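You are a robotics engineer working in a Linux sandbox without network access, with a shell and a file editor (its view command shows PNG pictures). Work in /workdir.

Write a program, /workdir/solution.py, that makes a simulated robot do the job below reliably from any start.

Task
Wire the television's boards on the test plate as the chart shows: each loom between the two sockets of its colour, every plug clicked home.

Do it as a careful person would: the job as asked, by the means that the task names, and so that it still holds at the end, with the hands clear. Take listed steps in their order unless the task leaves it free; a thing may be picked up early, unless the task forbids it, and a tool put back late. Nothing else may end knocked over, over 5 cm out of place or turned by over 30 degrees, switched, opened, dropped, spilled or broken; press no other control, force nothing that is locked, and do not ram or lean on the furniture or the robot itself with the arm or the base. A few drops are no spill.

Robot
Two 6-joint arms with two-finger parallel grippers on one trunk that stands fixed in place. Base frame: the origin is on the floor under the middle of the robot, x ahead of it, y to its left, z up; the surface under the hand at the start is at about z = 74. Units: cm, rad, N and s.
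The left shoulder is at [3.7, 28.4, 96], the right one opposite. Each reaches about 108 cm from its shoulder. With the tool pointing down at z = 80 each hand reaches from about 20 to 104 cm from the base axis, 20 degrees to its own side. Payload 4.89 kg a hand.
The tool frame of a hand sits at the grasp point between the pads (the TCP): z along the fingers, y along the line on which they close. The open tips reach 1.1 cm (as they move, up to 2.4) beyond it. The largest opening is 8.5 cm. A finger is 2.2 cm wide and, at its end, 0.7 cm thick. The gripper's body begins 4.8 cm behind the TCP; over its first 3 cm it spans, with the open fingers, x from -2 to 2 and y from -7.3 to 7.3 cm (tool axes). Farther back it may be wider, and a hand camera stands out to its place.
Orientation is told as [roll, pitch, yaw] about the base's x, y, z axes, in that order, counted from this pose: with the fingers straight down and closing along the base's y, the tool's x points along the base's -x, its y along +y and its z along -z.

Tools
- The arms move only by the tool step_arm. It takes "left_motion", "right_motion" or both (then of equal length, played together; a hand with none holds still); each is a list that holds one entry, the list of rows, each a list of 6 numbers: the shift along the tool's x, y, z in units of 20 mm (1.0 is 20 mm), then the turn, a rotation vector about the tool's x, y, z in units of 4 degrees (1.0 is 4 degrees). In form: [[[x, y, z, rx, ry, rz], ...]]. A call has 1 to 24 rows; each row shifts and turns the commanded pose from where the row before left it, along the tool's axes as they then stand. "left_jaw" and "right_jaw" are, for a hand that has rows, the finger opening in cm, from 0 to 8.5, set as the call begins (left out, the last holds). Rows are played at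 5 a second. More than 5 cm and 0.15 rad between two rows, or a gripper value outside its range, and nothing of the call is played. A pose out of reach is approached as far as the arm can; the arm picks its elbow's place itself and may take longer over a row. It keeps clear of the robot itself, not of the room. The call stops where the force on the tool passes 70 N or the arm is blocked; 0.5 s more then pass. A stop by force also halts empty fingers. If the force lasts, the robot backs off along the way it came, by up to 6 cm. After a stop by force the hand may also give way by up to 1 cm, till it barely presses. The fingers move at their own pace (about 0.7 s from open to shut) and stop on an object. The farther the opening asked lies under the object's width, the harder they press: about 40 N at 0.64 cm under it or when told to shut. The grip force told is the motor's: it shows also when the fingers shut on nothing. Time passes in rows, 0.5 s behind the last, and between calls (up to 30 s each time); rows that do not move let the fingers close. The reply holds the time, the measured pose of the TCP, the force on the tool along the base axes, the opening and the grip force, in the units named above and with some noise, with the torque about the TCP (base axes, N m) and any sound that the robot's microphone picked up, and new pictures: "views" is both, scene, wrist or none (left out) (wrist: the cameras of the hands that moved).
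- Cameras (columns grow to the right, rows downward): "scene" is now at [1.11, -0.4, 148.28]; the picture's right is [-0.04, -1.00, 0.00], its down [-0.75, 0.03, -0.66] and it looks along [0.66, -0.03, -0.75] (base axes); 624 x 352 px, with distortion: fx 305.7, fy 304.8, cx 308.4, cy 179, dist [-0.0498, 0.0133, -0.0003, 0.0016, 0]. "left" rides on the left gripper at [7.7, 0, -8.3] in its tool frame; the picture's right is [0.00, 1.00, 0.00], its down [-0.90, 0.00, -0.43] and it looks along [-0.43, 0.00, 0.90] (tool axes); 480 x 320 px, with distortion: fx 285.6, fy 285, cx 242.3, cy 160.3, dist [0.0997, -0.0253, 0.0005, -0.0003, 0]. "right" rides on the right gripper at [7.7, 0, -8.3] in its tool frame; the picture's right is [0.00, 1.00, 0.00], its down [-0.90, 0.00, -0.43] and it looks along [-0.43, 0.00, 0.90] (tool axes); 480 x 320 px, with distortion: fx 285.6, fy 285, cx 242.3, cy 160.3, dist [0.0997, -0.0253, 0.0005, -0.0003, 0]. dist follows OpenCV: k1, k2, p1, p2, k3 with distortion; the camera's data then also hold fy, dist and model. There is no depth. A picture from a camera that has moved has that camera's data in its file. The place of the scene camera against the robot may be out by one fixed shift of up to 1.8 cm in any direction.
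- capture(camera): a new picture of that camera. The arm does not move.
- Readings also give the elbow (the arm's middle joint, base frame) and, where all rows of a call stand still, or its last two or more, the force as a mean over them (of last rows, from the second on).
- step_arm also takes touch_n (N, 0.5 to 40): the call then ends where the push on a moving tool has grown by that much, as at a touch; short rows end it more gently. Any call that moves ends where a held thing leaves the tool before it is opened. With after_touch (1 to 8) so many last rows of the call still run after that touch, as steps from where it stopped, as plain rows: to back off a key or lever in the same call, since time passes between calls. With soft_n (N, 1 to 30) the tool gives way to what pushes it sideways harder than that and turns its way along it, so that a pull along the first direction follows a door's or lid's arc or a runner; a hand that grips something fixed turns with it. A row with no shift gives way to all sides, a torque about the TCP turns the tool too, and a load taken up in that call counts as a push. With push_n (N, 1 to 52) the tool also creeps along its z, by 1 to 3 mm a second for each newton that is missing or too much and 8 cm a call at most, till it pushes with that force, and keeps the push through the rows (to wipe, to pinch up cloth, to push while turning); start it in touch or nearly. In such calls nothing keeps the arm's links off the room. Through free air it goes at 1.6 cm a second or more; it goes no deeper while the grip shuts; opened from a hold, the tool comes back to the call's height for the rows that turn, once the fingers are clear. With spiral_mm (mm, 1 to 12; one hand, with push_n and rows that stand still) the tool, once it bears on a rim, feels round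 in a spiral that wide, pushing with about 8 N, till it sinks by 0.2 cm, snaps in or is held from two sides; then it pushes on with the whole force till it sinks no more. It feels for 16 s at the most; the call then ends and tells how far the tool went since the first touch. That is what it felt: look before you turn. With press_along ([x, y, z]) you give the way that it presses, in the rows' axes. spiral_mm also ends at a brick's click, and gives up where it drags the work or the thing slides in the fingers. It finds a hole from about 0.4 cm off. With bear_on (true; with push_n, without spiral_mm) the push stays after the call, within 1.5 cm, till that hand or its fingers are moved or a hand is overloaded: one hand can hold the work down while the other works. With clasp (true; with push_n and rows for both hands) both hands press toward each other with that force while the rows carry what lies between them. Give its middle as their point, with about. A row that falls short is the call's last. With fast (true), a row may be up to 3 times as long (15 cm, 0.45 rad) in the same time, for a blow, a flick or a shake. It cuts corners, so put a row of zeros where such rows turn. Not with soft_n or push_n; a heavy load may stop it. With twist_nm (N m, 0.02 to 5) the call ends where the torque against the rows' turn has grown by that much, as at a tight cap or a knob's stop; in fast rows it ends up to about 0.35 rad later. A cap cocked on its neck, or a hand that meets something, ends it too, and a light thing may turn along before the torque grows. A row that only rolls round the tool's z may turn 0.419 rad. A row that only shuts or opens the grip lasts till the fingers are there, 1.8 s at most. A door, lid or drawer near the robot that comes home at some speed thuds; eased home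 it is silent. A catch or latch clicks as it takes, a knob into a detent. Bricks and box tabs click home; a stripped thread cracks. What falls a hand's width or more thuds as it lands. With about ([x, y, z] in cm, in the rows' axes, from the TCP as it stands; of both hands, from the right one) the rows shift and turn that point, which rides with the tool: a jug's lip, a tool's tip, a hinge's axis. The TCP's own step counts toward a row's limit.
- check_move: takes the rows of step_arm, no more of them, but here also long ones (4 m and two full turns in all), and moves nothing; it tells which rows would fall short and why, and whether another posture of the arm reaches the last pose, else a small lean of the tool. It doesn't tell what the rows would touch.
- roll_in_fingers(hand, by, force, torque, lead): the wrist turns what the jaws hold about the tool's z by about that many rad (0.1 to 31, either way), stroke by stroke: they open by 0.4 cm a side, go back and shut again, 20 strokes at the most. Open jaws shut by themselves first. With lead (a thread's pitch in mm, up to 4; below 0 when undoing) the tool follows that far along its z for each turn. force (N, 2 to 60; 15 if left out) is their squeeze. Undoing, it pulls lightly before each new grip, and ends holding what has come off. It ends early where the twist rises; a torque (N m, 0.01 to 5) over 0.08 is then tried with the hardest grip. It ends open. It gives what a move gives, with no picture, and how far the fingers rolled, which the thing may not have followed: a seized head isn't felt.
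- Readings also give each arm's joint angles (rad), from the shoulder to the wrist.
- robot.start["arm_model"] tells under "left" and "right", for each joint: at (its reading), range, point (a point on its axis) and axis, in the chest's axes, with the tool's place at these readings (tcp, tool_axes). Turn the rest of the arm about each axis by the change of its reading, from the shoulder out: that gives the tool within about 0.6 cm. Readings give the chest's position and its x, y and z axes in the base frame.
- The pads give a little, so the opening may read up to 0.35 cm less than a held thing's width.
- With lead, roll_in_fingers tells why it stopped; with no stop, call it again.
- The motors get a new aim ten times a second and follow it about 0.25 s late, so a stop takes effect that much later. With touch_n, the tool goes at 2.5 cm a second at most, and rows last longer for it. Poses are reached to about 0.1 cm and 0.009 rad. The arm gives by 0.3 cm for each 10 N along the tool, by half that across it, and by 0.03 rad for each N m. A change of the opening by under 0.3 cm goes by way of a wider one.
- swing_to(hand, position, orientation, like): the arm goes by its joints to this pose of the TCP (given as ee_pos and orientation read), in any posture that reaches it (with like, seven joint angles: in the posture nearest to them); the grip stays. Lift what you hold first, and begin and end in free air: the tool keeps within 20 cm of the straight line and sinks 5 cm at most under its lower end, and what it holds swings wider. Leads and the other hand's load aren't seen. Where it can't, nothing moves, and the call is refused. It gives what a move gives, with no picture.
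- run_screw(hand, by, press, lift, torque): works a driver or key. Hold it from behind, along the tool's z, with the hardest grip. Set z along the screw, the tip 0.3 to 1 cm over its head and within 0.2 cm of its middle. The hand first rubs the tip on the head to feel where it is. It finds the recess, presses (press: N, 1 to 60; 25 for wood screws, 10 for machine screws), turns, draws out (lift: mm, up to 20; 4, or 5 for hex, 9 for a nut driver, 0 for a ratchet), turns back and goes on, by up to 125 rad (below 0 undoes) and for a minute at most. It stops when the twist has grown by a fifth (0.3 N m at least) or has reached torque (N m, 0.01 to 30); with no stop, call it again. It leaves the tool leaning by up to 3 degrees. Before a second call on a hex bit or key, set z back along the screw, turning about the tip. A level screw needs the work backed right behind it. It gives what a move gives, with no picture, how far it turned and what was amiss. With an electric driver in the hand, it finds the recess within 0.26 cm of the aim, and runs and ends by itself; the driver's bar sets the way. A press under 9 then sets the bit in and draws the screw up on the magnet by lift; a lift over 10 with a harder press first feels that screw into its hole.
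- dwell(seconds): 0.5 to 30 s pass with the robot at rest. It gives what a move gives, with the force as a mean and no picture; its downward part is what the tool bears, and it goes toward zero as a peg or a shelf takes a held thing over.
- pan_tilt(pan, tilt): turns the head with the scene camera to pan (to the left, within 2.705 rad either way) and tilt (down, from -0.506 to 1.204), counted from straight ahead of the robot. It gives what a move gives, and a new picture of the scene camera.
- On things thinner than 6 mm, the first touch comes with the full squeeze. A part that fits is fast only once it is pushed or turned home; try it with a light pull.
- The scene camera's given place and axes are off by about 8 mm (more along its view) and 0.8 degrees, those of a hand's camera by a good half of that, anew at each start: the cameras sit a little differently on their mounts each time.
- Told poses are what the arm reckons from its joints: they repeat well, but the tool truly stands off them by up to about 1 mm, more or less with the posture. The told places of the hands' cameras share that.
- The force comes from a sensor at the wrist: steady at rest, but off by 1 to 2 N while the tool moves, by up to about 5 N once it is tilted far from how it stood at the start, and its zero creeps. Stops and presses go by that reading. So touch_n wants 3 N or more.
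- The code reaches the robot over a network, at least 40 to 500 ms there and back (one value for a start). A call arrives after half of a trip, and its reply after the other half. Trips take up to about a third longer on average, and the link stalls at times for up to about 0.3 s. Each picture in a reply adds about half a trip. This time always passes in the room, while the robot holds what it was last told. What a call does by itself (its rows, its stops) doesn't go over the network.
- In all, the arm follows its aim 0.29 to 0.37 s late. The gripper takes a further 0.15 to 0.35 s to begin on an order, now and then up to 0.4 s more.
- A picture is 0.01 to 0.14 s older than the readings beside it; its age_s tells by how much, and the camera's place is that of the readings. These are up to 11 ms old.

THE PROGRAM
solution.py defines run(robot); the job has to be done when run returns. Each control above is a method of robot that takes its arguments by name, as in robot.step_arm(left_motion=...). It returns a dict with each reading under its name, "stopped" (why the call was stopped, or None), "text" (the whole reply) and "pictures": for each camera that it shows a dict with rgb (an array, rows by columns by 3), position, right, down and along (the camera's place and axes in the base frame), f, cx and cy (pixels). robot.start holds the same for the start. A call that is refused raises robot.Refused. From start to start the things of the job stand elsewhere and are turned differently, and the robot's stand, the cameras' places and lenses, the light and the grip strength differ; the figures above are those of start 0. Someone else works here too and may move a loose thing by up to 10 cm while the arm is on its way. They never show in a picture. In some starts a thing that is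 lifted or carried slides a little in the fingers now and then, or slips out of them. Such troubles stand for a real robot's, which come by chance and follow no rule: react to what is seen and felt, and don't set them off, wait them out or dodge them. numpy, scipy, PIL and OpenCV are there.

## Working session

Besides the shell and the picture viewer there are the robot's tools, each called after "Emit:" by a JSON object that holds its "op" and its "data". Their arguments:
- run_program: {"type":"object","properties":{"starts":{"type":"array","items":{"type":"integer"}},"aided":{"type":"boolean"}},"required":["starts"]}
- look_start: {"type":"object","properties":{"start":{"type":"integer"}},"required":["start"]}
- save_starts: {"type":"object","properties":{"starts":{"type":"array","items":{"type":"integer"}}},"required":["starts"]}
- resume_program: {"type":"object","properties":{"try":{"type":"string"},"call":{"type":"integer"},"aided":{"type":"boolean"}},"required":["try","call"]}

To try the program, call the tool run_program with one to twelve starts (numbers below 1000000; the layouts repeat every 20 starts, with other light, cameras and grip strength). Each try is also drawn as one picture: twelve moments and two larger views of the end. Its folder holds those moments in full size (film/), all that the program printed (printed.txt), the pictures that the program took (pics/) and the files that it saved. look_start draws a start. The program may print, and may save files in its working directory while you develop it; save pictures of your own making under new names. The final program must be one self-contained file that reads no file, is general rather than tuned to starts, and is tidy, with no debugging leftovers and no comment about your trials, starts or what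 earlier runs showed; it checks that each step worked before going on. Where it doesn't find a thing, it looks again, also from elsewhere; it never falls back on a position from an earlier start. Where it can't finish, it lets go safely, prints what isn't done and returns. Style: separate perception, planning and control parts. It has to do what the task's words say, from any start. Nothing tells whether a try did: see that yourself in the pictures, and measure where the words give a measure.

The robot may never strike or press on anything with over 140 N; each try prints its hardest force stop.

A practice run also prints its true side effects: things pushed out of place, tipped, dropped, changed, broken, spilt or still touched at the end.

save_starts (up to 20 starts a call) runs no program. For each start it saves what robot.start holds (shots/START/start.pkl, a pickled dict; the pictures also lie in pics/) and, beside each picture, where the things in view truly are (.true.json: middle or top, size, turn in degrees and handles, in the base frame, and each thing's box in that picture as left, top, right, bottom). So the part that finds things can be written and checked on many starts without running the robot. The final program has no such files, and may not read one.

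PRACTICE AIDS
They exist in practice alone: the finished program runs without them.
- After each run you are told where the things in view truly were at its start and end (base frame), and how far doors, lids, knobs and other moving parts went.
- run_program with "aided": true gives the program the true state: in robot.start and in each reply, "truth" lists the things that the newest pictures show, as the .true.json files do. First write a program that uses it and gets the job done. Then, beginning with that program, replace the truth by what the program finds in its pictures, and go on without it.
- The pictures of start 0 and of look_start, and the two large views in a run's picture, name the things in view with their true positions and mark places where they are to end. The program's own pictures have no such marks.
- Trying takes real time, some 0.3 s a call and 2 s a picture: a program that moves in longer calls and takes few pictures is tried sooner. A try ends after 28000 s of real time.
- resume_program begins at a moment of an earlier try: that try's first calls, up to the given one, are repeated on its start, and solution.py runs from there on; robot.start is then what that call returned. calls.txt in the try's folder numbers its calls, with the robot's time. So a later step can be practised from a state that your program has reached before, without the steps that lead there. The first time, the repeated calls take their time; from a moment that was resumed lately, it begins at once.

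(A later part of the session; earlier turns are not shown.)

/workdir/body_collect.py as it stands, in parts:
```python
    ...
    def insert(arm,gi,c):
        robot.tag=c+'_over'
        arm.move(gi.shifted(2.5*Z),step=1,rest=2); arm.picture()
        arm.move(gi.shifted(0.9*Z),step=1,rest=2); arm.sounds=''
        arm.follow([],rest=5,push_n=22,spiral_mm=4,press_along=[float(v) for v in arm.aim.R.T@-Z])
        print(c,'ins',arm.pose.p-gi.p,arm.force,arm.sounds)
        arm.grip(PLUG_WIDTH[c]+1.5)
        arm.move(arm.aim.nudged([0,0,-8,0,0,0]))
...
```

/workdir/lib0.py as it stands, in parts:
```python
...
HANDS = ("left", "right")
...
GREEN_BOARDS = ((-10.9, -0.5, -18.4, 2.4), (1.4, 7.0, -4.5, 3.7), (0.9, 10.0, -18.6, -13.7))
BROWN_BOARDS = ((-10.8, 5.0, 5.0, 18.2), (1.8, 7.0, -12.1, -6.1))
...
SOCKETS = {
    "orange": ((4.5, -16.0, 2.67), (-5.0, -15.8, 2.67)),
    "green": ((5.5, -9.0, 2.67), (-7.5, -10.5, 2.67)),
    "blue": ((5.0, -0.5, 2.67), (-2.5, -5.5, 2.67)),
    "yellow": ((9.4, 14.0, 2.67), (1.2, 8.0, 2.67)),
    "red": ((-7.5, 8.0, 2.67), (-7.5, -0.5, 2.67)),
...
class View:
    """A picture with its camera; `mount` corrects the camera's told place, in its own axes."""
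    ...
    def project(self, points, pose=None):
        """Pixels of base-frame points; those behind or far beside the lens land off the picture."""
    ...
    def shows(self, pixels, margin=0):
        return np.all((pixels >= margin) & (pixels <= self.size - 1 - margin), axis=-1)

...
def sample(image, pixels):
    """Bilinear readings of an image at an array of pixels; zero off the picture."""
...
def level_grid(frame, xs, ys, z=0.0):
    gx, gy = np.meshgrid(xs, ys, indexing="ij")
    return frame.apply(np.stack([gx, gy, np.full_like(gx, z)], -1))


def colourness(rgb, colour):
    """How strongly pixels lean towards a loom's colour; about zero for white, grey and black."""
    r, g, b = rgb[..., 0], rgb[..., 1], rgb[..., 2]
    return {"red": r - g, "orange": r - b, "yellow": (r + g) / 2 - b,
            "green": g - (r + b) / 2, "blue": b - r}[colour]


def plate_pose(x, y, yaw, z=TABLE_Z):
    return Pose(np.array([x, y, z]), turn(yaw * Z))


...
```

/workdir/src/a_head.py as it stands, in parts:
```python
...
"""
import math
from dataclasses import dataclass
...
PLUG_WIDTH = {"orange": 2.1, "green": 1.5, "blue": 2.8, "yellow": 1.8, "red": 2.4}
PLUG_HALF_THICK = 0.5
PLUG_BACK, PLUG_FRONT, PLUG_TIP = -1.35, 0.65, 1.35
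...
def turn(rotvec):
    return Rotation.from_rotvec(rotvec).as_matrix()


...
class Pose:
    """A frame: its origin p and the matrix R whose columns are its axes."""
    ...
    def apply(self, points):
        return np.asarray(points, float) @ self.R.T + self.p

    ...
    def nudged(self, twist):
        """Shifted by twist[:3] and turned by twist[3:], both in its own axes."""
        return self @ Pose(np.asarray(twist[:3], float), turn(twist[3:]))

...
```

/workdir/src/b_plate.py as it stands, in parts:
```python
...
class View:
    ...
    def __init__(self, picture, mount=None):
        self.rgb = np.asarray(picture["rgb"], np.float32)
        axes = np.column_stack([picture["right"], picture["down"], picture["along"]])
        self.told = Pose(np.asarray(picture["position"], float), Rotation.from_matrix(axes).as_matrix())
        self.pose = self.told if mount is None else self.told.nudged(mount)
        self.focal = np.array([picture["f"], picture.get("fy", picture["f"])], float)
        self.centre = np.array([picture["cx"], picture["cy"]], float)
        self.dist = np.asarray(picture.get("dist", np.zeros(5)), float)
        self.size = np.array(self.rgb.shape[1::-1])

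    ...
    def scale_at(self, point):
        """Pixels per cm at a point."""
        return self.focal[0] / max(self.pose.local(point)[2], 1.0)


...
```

View /workdir/tmp/m.png

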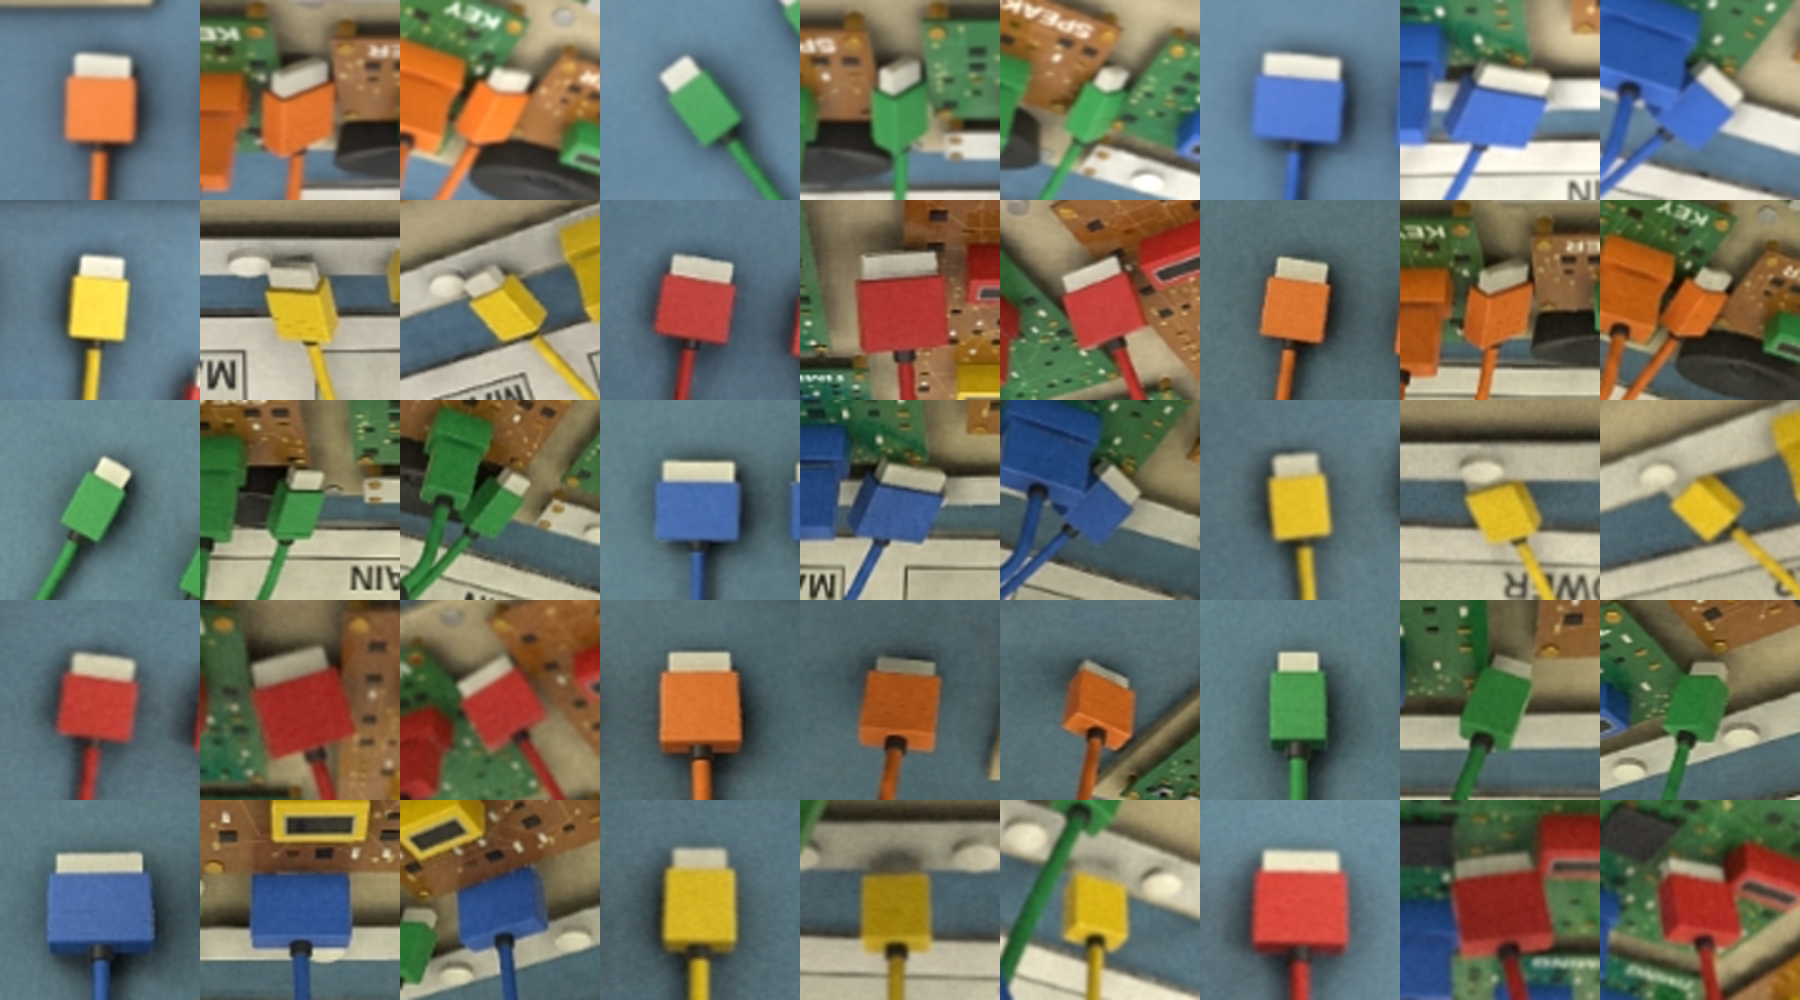

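```bash
cd /workdir && cat > tmp/t5.py <<'E'
import sys; sys.path.insert(0,'/workdir')
from lib0 import *
import pickle,glob,json
np.set_printoptions(precision=2,suppress=True,linewidth=220)
def hs(rgb):
    h=cv2.cvtColor((np.array(rgb,np.float32)/255).reshape(-1,1,3),cv2.COLOR_RGB2HSV)[:,0]; h[:,0]=(h[:,0]+30)%360-30; return h
D={c:[] for c in SOCKETS}; tab=[]
for s in range(20):
    st=pickle.load(open(f'shots/{s}/start.pkl','rb'))
    for h in HANDS:
        v=View(st['pictures'][h]); j=json.load(open(f'shots/{s}/pics/000_{h}.true.json')); j=j['things'] if isinstance(j,dict) else j
        for x in j:
            if 'plug' in x['name']:
                c=x['name'].split()[0]; u=v.project(np.array(x['centre'])+0.5*Z)
                if not v.shows(u,12): continue
                im=cv2.blur(cv2.getRectSubPix(v.rgb,(19,19),tuple(map(float,u))),(3,3)).reshape(-1,3)
                k=np.argsort(-colourness(im,c))[:12]; D[c].append(np.median(im[k],0))
                u=v.project(np.array(x['centre'])); tab.append(np.median(cv2.getRectSubPix(v.rgb,(81,81),tuple(map(float,u))).reshape(-1,3),0))
for c in D:
    a=np.array(D[c]); print(c,len(a),np.median(a,0)); print(np.percentile(hs(a),[0,10,50,90,100],axis=0).T)
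print('table',np.percentile(hs(tab),[0,10,50,90,100],axis=0).T)
mp,mm=pickle.load(open('tmp/ba.pkl','rb'))
for run in ['009_start5','009_start12','013_start12']:
  for c in SOCKETS:
    a=[]
    for f in sorted(glob.glob(f'runs/{run}/p*_{c}_*.pkl')):
        q=pickle.load(open(f,'rb')); v=View(q,q['mount'][q['cam']] if '013' in run else mm[(run,q['cam'])])
        for x in q['truth']:
            if x['name']==c+' plug':
                u=v.project(np.array(x['centre'])+0.3*Z)
                if v.shows(u,10) and u[1]<200: a.append(np.median(cv2.getRectSubPix(v.rgb,(5,5),tuple(map(float,u))).reshape(-1,3),0))
    print(run,c,len(a),np.percentile(hs(a),[0,20,50,80,100],axis=0).T.ravel())
q=pickle.load(open('runs/013_start12/p014_cal.pkl','rb')); v=View(q); P=plate_pose(68.5,9,0)
for n,b in (('g',GREEN_BOARDS[0]),('b',BROWN_BOARDS[0]),('b2',BROWN_BOARDS[1])):
    a=sample(v.rgb,v.project(level_grid(P,np.arange(b[0],b[1],.2),np.arange(b[2],b[3],.2),1.1))).reshape(-1,3); a=a[a.sum(1)>0]
    print(n,np.percentile(hs(a),[10,30,50,70,90],axis=0).T.ravel())
E
python3 tmp/t5.py
```

```text
orange 41 [226.85 117.86  46.74]
[[21.5  22.38 24.1  25.35 25.83]
 [ 0.74  0.77  0.79  0.83  0.85]
 [ 0.7   0.81  0.89  0.97  1.  ]]
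green 23 [ 70.28 152.46  85.28]
[[124.92 125.99 129.05 137.28 139.02]
 [  0.49   0.51   0.56   0.57   0.58]
 [  0.53   0.54   0.6    0.66   0.67]]
blue 42 [ 62.79 101.78 184.26]
[[217.61 219.58 220.42 221.35 222.4 ]
 [  0.59   0.64   0.66   0.7    0.71]
 [  0.6    0.62   0.72   0.79   0.87]]
yellow 40 [225.9  193.04  41.51]
[[46.4  47.05 48.96 52.14 55.24]
 [ 0.67  0.76  0.82  0.83  0.86]
 [ 0.65  0.78  0.89  1.    1.  ]]
red 27 [204.03  65.87  59.66]
[[0.12 1.34 2.89 3.89 4.05]
 [0.66 0.67 0.71 0.74 0.75]
 [0.62 0.71 0.8  0.88 0.92]]
table [[ 84.47 196.75 203.63 208.54 212.45]
 [  0.12   0.25   0.32   0.39   0.42]
 [  0.36   0.43   0.53   0.61   0.71]]
009_start5 orange 11 [22.94 23.2  23.64 25.16 26.54  0.69  0.76  0.8   0.84  0.86  0.72  0.89  0.96  0.97  1.  ]
009_start5 green 11 [128.77 129.38 130.79 131.51 134.06   0.41   0.5    0.55   0.6    0.65   0.51   0.54   0.59   0.68   0.76]
009_start5 blue 10 [218.32 220.26 220.99 221.24 221.42   0.57   0.62   0.64   0.67   0.74   0.62   0.64   0.76   0.81   0.84]
009_start5 yellow 11 [47.45 48.33 48.84 50.02 50.57  0.69  0.76  0.81  0.88  0.91  0.67  0.72  0.87  0.97  1.  ]
009_start5 red 12 [2.42 2.83 3.2  3.39 4.11 0.62 0.67 0.74 0.78 0.79 0.52 0.57 0.7  0.74 0.76]
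009_start12 orange 11 [24.24 24.48 24.77 25.59 26.31  0.77  0.8   0.82  0.86  0.9   0.65  0.79  0.83  0.85  0.88]
009_start12 green 10 [122.85 123.19 124.12 124.61 125.86   0.5    0.53   0.55   0.6    0.63   0.44   0.46   0.53   0.58   0.66]
009_start12 blue 10 [214.76 217.15 218.14 218.57 219.44   0.54   0.59   0.62   0.65   0.74   0.47   0.5    0.58   0.66   0.7 ]
009_start12 yellow 11 [47.23 48.2  48.46 48.69 49.14  0.77  0.81  0.83  0.89  0.92  0.68  0.74  0.83  0.89  0.95]
009_start12 red 12 [3.68 4.07 4.24 4.48 5.52 0.69 0.72 0.78 0.8  0.82 0.47 0.62 0.7  0.8  0.87]
013_start12 orange 17 [23.57 24.18 24.81 25.38 26.26  0.72  0.83  0.85  0.89  0.92  0.64  0.67  0.69  0.77  0.88]
013_start12 green 10 [120.27 121.68 123.13 123.53 125.38   0.51   0.58   0.59   0.6    0.63   0.39   0.41   0.44   0.49   0.61]
013_start12 blue 16 [215.19 215.47 217.04 218.27 218.74   0.55   0.67   0.68   0.71   0.73   0.43   0.5    0.54   0.57   0.66]
013_start12 yellow 16 [46.34 47.91 48.15 48.75 48.98  0.84  0.89  0.9   0.91  0.96  0.6   0.63  0.72  0.8   0.87]
013_start12 red 16 [3.24 3.73 4.16 4.81 5.36 0.68 0.74 0.8  0.81 0.82 0.45 0.53 0.57 0.67 0.86]
g [ 56.58 109.82 119.35 123.73 129.08   0.26   0.42   0.46   0.51   0.58   0.28   0.36   0.39   0.42   0.53]
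b [28.78 29.91 30.83 32.86 47.73  0.32  0.58  0.63  0.67  0.75  0.23  0.38  0.48  0.52  0.62]
b2 [29.63 30.91 32.92 38.13 88.51  0.36  0.51  0.6   0.64  0.67  0.35  0.45  0.49  0.51  0.58]
```

```bash
cd /workdir && cat > src/c_plug.py <<'E'
# Hue (degrees), its tolerance and the least saturation of each loom's plastic.
LOOM_TINT = {"orange": (24, 5.5, 0.66), "green": (129, 16, 0.42), "blue": (219, 9, 0.48),
             "yellow": (49, 8, 0.6), "red": (3, 9, 0.52)}


def step_up(x):
    return 0.5 + 0.5 * np.tanh(x)


def cues(view, colour):
    """Two images: how like body, tongue and boot each pixel is, and the picture smoothed."""
    if colour not in view.cues:
        smooth = cv2.GaussianBlur(view.rgb, (0, 0), 0.6) / 255
        hue, saturation, value = np.moveaxis(cv2.cvtColor(smooth, cv2.COLOR_RGB2HSV), -1, 0)
        own_hue, tolerance, least = LOOM_TINT[colour]
        off_hue = abs((hue - own_hue + 180) % 360 - 180)
        body = step_up(3 - 3 * off_hue / tolerance) * step_up((saturation - least) / 0.08) * step_up(value * 20 - 3)
        tongue = step_up((0.27 - saturation) / 0.1) * np.clip(value / 0.7, 0, 1)
        boot = step_up((0.38 - value) / 0.1) * (1 - body * 0.7)
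        view.cues[colour] = (np.dstack([body, tongue, boot]).astype(np.float32), np.sqrt(smooth))
    return view.cues[colour]


def box_outline(low, high, counts):
    """Points on a box's edges: place, way of the edge, the two faces' normals, length stood for."""
    rows = []
    for k, count in enumerate(counts):
        i, j = (k + 1) % 3, (k + 2) % 3
        for si, sj, n in itertools.product((-1, 1), (-1, 1), range(count)):
            point = (low + high) / 2
            point[i] += si * (high[i] - low[i]) / 2
            point[j] += sj * (high[j] - low[j]) / 2
            point[k] = low[k] + (n + 0.5) / count * (high[k] - low[k])
            rows.append((point, np.eye(3)[k], si * np.eye(3)[i], sj * np.eye(3)[j], (high[k] - low[k]) / count))
    return [np.array(column, np.float32) for column in zip(*rows)]


def box_skin(low, high, counts):
    """Points on a box's four long faces: place, normal, area stood for."""
    rows = []
    for k, sign in itertools.product((0, 1), (-1, 1)):
        i = 1 - k
        for m, n in itertools.product(range(counts[i]), range(counts[2])):
            point = (low + high) / 2
            point[k] += sign * (high[k] - low[k]) / 2
            point[i] = low[i] + (m + 0.5) / counts[i] * (high[i] - low[i])
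            point[2] = low[2] + (n + 0.5) / counts[2] * (high[2] - low[2])
            rows.append((point, sign * np.eye(3)[k], (high - low)[[i, 2]].prod() / counts[i] / counts[2]))
    return [np.array(column, np.float32) for column in zip(*rows)]


class PlugModel:
    """Scores many poses of one colour's plug at once against pictures."""

    def __init__(self, colour):
        self.colour, self.half = colour, PLUG_WIDTH[colour] / 2
        body = (np.array([-PLUG_HALF_THICK, -self.half, PLUG_BACK]), np.array([PLUG_HALF_THICK, self.half, PLUG_FRONT]))
        tongue = (np.array([-0.3, 0.17 - self.half, PLUG_FRONT]), np.array([0.3, self.half - 0.17, PLUG_TIP]))
        self.body_outline, self.body_skin = box_outline(*body, (2, 4, 4)), box_skin(*body, (2, 4, 4))
        self.tongue_outline, self.tongue_skin = box_outline(*tongue, (1, 3, 1)), box_skin(*tongue, (1, 3, 2))
        clear = self.tongue_outline[0][:, 2] > PLUG_FRONT + 0.01
        self.tongue_outline = [column[clear] for column in self.tongue_outline]
        self.lead = np.outer([-1.55, -2.0, -2.5, -3.0, -3.6], Z).astype(np.float32)
        self.axis = np.array([[0, 0, -0.9], [0, 0, 0.2], [0, 0.7 * self.half, -0.35], [0, -0.7 * self.half, -0.35],
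                              [0, 0, 1.1], [0, 0, -1.6], [0, 0, -2.3]], np.float32)

    def unhidden(self, points, eye, end):
        """Whether points beyond the body's end face at z = `end` show past the body."""
        way = eye - points
        share = (end - points[..., 2]) / np.where(abs(way[..., 2]) < 1e-4, 1e-4, way[..., 2])
        cross = points[..., :2] + share[..., None] * way[..., :2]
        return (share < 0) | (abs(cross[..., 0]) > PLUG_HALF_THICK) | (abs(cross[..., 1]) > self.half)

    def glance(self, views, p, R):
        """A quick, rough score."""
        total = 0
        for view in views:
            seen = sample(cues(view, self.colour)[0], view.project(p[:, None] + self.axis @ R.transpose(0, 2, 1)))
            total = total + (0.5 * seen[:, :4, 0].mean(1) + 0.25 * (seen[:, 4, 1] - seen[:, 4, 0])
                             + 0.1 * seen[:, 5, 2] + 0.15 * seen[:, 6, 0])
        return total / len(views)

    def score(self, views, p, R, slack=0.0):
        """From 0 to about 0.8; edges may be off by `slack`."""
        return np.mean([self.score_in(view, p, R, slack) for view in views], axis=0)

    def score_in(self, view, p, R, slack):
        likeness, smooth = cues(view, self.colour)
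        eye = np.einsum("nji,nj->ni", R, view.pose.p - p)[:, None].astype(np.float32)
        sight = eye / np.linalg.norm(eye, axis=-1, keepdims=True)
        reach = max(slack, 1.3 / view.scale_at(p.mean(0)))

        def pixels(points):
            return view.project(p[:, None] + points @ R.transpose(0, 2, 1))

        def contrast(a, b):
            change = np.linalg.norm(sample(smooth, a) - sample(smooth, b), axis=-1)
            return change / (change + 0.1)

        def mean(values, weights, doubt=1e-3):
            return ((values * weights).sum(1) + 0.3 * doubt) / (weights.sum(1) + doubt)

        def outline(points, way, first, second, length):
            out = np.cross(way, eye - points)
            weights = length * np.linalg.norm(np.cross(way, sight), axis=-1)
            weights *= (((eye - points) * first).sum(-1) > 0) ^ (((eye - points) * second).sum(-1) > 0)
            out *= (np.sign((out * (first + second)).sum(-1)) / (np.linalg.norm(out, axis=-1) + 1e-6))[..., None]
            return pixels(points - reach * out), pixels(points + reach * out), weights

        def skin(points, normal, area):
            return sample(likeness, pixels(points)), area * np.maximum((normal * sight).sum(-1), 0)

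        inner, outer, weights = outline(*self.body_outline)
        inside, outside = sample(likeness, inner)[..., 0], sample(likeness, outer)[..., 0]
        edge = mean((0.3 + 0.7 * inside) * contrast(inner, outer) * (1 - 0.35 * outside), weights)
        seen, weights = skin(*self.body_skin)
        body = mean(seen[..., 0], weights)
        inner, outer, weights = outline(*self.tongue_outline)
        weights *= self.unhidden(self.tongue_outline[0], eye, PLUG_FRONT)
        tongue_edge = mean(contrast(inner, outer) * (1 - sample(likeness, inner)[..., 0]), weights, 0.3)
        seen, weights = skin(*self.tongue_skin)
        tongue = mean(0.7 * seen[..., 1] + 0.3 - seen[..., 0] * 0.6,
                      weights * self.unhidden(self.tongue_skin[0], eye, PLUG_FRONT), 0.1)
        across = np.cross(Z, sight)
        across *= (0.25 + reach * 1.5) / (np.linalg.norm(across, axis=-1, keepdims=True) + 1e-6)
        middle = pixels(self.lead)
        seen = sample(likeness, middle)
        ridge = np.minimum(*(contrast(middle, pixels(self.lead + s * across)) for s in (-1, 1)))
        shown = self.unhidden(self.lead, eye, PLUG_BACK) * np.array([1, 1, 1, 0.7, 0.4])
        boot = mean(seen[:, :1, 2], shown[:, :1], 0.1)
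        lead = mean((seen[..., 0] * (0.3 + ridge))[:, 1:], shown[:, 1:], 0.3)
        return 0.42 * edge + 0.18 * body + 0.14 * tongue + 0.08 * tongue_edge + 0.05 * boot + 0.13 * lead

    def refine(self, views, pose, spread, rounds=9, count=120):
        """The best pose near a given one, and its score; `spread` is the doubt of each twist part."""
        spread = np.asarray(spread, float)
        dice = np.random.default_rng(0)
        twists, centre, cover = np.zeros((1, 6)), np.zeros(6), np.diag(spread ** 2)
        for k in range(rounds):
            twists = np.vstack([twists, dice.multivariate_normal(centre, cover, count * (3 if k == 0 else 1))])
            slack = min(0.25, math.sqrt(np.trace(cover[:3, :3]) / 3))
            scores = self.score(views, pose.apply(twists[:, :3]), pose.R @ turn(twists[:, 3:]), slack)
            scores -= 0.002 * np.sum((twists / np.maximum(spread, 1e-6)) ** 2, axis=1)
            twists = twists[np.argsort(-scores)[:count // 8]]
            cover = 0.35 * cover + 0.8 * np.cov(twists.T)
            centre = twists[:count // 16].mean(0)
        best = pose.nudged(centre)
        return best, float(self.score(views, best.p[None], best.R[None])[0])

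    def search(self, views, p, R, spread, most):
        """Up to `most` distinct fits, the best first, grown from the most promising of many poses."""
        keep = np.argsort(-self.glance(views, p, R))[:2000]
        p, R = p[keep], R[keep]
        scores = self.score(views, p, R, 0.25)
        fits = []
        while len(fits) < most and len(p) and scores.max() > 0.3:
            k = np.argmax(scores)
            fits.append(self.refine(views, Pose(p[k], R[k]), spread))
            scores[(np.linalg.norm(p - p[k], axis=1) < 1.0) & (R[:, :, 2] @ R[k, :, 2] > 0.7)] = 0
        distinct = []
        for pose, score in sorted(fits, key=lambda fit: -fit[1]):
            if all(np.linalg.norm(pose.p - other.p) > 1.3 for other, _ in distinct):
                distinct.append((pose, score))
        return distinct

    def solid(self, views, points):
        """The points that lie within a patch of the plug's colour in every view."""
        for view in views:
            if len(points):
                width = max(1, round(0.6 * view.scale_at(points.mean(0))))
                patch = cv2.blur(cues(view, self.colour)[0][..., 0], (width, width))
                points = points[sample(patch, view.project(points)) > 0.6]
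        return points


def plug_axes(tongue, face):
    return np.column_stack([face, np.cross(tongue, face), tongue])


LYING_SPREAD = (0, 0.2, 0.2, 0.12, 0, 0)
FREE_SPREAD = (0.25, 0.25, 0.25, 0.2, 0.2, 0.25)


def find_lying(model, views, points):
    """Fits of plugs that lie flat with their middles near any of the given points."""
    points = model.solid(views, points)
    if not len(points):
        return []
    axes = turn(np.outer(np.radians(np.arange(0, 360, 15)), Z)) @ plug_axes(X, Z)
    return model.search(views, np.repeat(points, len(axes), 0), np.tile(axes, (len(points), 1, 1)), LYING_SPREAD, 6)


def find_anyhow(model, views, points):
    """Fits of plugs in any attitude with their middles near any of the given points."""
    points = model.solid(views, points)
    if not len(points):
        return []
    count = min(120000, 400 * len(points))
    dice = np.random.default_rng(0)
    axes = Rotation.from_quat(dice.normal(size=(count, 4))).as_matrix()
    return model.search(views, points[dice.integers(len(points), size=count)], axes, FREE_SPREAD, 8)


E
sed -i 's/^import math$/import itertools\nimport math/' src/a_head.py
sed -i 's/        self.size = np.array(self.rgb.shape\[1::-1\])/&\n        self.cues = {}/' src/b_plate.py
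cat > tmp/pv.py <<'E'
import sys; sys.path.insert(0,'/workdir')
exec(open('/workdir/src/a_head.py').read()+open('/workdir/src/b_plate.py').read()+open('/workdir/src/c_plug.py').read())
import pickle,glob,time,json
np.set_printoptions(precision=2,suppress=True,linewidth=220)
mp,mm=pickle.load(open('/workdir/tmp/ba.pkl','rb'))
def load(f):
    q=pickle.load(open(f,'rb')); run=f.split('/')[-2]
    v=View(q,mm[(run,q['cam'])] if run.startswith('009') else q['mount'][q['cam']] if 'mount' in q else None); v.q=q
    return v
def truth(v,c): return [x for x in v.q['truth'] if x['name']==c+' plug']
def draw(v,c,pose,size=80,out=200,txt=''):
    u=v.project(pose.p); k=out/size
    im=cv2.resize(cv2.getRectSubPix(v.rgb.astype(np.uint8),(size,size),tuple(map(float,u)))[...,::-1],(out,out),interpolation=cv2.INTER_CUBIC)
    h=PLUG_WIDTH[c]/2
    for lo,hi in (((-.5,-h,-1.35),(.5,h,.65)),((-.3,.17-h,.65),(.3,h-.17,1.35))):
        C=np.array(list(itertools.product(*zip(lo,hi))))
        U=((v.project(pose.apply(C))-u+(size-1)/2+.5)*k-.5)
        for i,j in itertools.combinations(range(8),2):
            if bin(i^j).count('1')==1: cv2.line(im,tuple((U[i]*16).astype(int).tolist()),tuple((U[j]*16).astype(int).tolist()),(255,0,255),1,cv2.LINE_AA,4)
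    cv2.putText(im,txt,(2,12),0,0.45,(0,255,255),1)
    return im
def sheet(ims,cols,name='/workdir/tmp/m.png'):
    while len(ims)%cols: ims.append(ims[0]*0)
    cv2.imwrite(name,np.vstack([np.hstack(ims[i:i+cols]) for i in range(0,len(ims),cols)]))
E
cat > tmp/t6.py <<'E'
exec(open('/workdir/tmp/pv.py').read())
ims=[]
for run in ['009_start5','009_start12','013_start12']:
  for c in SOCKETS:
    M=PlugModel(c)
    v=load(sorted(glob.glob(f'runs/{run}/p*_{c}_flat.pkl'))[0]); T=truth(v,c); c0=np.array(T[0]['centre'])
    t=time.time()
    fits=find_lying(M,[v],level_grid(plate_pose(c0[0],c0[1],0),np.arange(-15,15,.3),np.arange(-15,15,.3),0.5).reshape(-1,3))
    print(run,c,'flat %.1fs'%(time.time()-t),[(round(s,2),min((p.p-x['centre'] for x in T),key=np.linalg.norm)[:2]) for p,s in fits])
    ims.append(draw(v,c,fits[0][0],txt='%.2f'%fits[0][1]))
    vs=[load(f) for f in sorted(glob.glob(f'runs/{run}/p*_{c}_stand.pkl'))]
    T=truth(vs[0],c); x=min(T,key=lambda x:abs(x['centre'][2]-77.3)*-1 if abs(T[0]['centre'][2]-T[1]['centre'][2])>.15 else -x['tilt']); c0=np.array(x['centre'])
    pts=np.stack(np.meshgrid(np.arange(-6,6,.3),np.arange(-6,6,.3),np.arange(74.5,79,.3)),-1).reshape(-1,3)+[c0[0],c0[1],0]
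    t=time.time(); fits=find_anyhow(M,vs,pts)
    print('    stand',len(vs),'%.1fs'%(time.time()-t),'tilt',x['tilt'],x['yaw'],[(round(s,2),p.p-c0,round(np.degrees(np.arccos(-p.R[2,2]))),round(np.degrees(np.arctan2(p.R[1,0],p.R[0,0])))) for p,s in fits[:3]])
    p,s=min(fits,key=lambda f:np.linalg.norm(f[0].p-c0))
    ims+= [draw(v,c,p,txt='%.2f'%s) for v in vs[:2]]
sheet(ims,9)
E
python3 tmp/t6.py
```

```text
009_start5 orange flat 0.2s [(0.71, array([0.07, 0.  ])), (0.65, array([0.07, 0.05]))]
    stand 3 1.2s tilt 57 115.0 [(0.66, array([ 0.15, -0.04, -0.01]), 56, -68), (0.52, array([-0.36, -3.21,  1.65]), 87, 10)]
009_start5 green flat 0.2s [(0.68, array([-0.02,  0.01])), (0.67, array([ 0.09, -0.01]))]
    stand 3 1.1s tilt 62 110.0 [(0.63, array([ 0.1 ,  0.01, -0.05]), 58, 101), (0.49, array([ 0.07, -3.63,  0.51]), 2, 175), (0.45, array([ 0.15, -4.03,  2.92]), 155, -130)]
009_start5 blue flat 0.2s [(0.77, array([ 0.  , -0.07])), (0.75, array([0.03, 0.01]))]
    stand 3 1.1s tilt 54 134.0 [(0.65, array([ 0.29, -0.01, -0.02]), 51, -58), (0.47, array([-2.25, -3.85,  1.12]), 115, -136)]
009_start5 yellow flat 0.2s [(0.79, array([ 0.07, -0.09])), (0.74, array([ 0.09, -0.09])), (0.47, array([-1.86, -8.22]))]
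    stand 3 1.0s tilt 63 -125.0 [(0.67, array([ 0.25, -0.01, -0.19]), 59, 53), (0.58, array([-1.  ,  3.86, -0.31]), 8, -171), (0.48, array([-0.77,  4.13,  2.11]), 153, 112)]
009_start5 red flat 0.2s [(0.81, array([ 0.08, -0.04])), (0.78, array([0.04, 0.01]))]
    stand 3 1.1s tilt 34 166.0 [(0.75, array([ 0.11,  0.03, -0.03]), 34, 171), (0.49, array([-0.26, -5.25, -0.8 ]), 48, -155), (0.45, array([-0.  , -5.85,  1.35]), 141, -150)]
009_start12 orange flat 0.2s [(0.77, array([0.02, 0.01])), (0.76, array([-0.06,  0.01]))]
    stand 3 1.0s tilt 56 111.0 [(0.7, array([ 0.17, -0.04, -0.05]), 53, -71), (0.5, array([-1.02, -3.14,  1.36]), 86, 10)]
009_start12 green flat 0.2s [(0.73, array([0.03, 0.01])), (0.71, array([-0.03,  0.04]))]
    stand 3 1.1s tilt 53 135.0 [(0.61, array([ 0.22, -0.1 , -0.06]), 47, 9), (0.49, array([-2.71, -2.55, -0.15]), 2, 176)]
009_start12 blue flat 0.2s [(0.78, array([-0.  ,  0.01])), (0.75, array([-0.04, -0.05]))]
    stand 3 1.0s tilt 51 132.0 [(0.65, array([ 0.18,  0.01, -0.07]), 50, 121), (0.48, array([-2.22, -3.97,  0.96]), 119, -137), (0.45, array([-3.26, -3.53,  2.07]), 138, 35)]
009_start12 yellow flat 0.2s [(0.8, array([ 0.04, -0.13])), (0.79, array([ 0.06, -0.1 ]))]
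    stand 3 1.1s tilt 53 -146.0 [(0.68, array([ 0.19,  0.  , -0.17]), 50, -153), (0.58, array([-2.32,  4.68,  0.49]), 1, 178), (0.49, array([-1.74,  4.56,  2.93]), 149, -99)]
009_start12 red flat 0.2s [(0.8, array([ 0.03, -0.08])), (0.79, array([ 0.06, -0.  ]))]
    stand 3 1.0s tilt 34 164.0 [(0.71, array([ 0.05, -0.01,  0.01]), 35, -17), (0.52, array([ 0.37, -4.19, -0.03]), 1, -1), (0.44, array([ 0.34, -4.75,  2.03]), 141, -154)]
013_start12 orange flat 0.2s [(0.71, array([0.03, 0.04])), (0.65, array([-0.1 ,  0.03]))]
    stand 3 1.1s tilt 7 -179.0 [(0.69, array([ 0.18,  0.04, -0.08]), 9, 0), (0.53, array([-1.  , -0.03,  0.66]), 28, 59)]
013_start12 green flat 0.2s [(0.66, array([-0.04,  0.02])), (0.65, array([ 0.01, -0.01]))]
    stand 3 0.9s tilt 19 177.0 [(0.62, array([ 0.1 , -0.07, -0.1 ]), 18, 170)]
013_start12 blue flat 0.2s [(0.71, array([ 0.  , -0.03])), (0.69, array([ 0.01, -0.06]))]
    stand 3 1.1s tilt 8 180.0 [(0.6, array([ 0.3 , -0.  , -0.16]), 2, -1), (0.45, array([ 0.12, -0.54,  1.02]), 136, -168)]
013_start12 yellow flat 0.3s [(0.76, array([ 0.05, -0.09])), (0.72, array([ 0.03, -0.11]))]
    stand 3 1.1s tilt 0 -176.0 [(0.61, array([ 0.06, -0.07, -0.03]), 4, -18)]
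013_start12 red flat 0.3s [(0.74, array([0.01, 0.  ])), (0.72, array([-0.02, -0.05]))]
    stand 3 1.2s tilt 7 -178.0 [(0.68, array([ 0.29,  0.  , -0.1 ]), 9, 177)]
```

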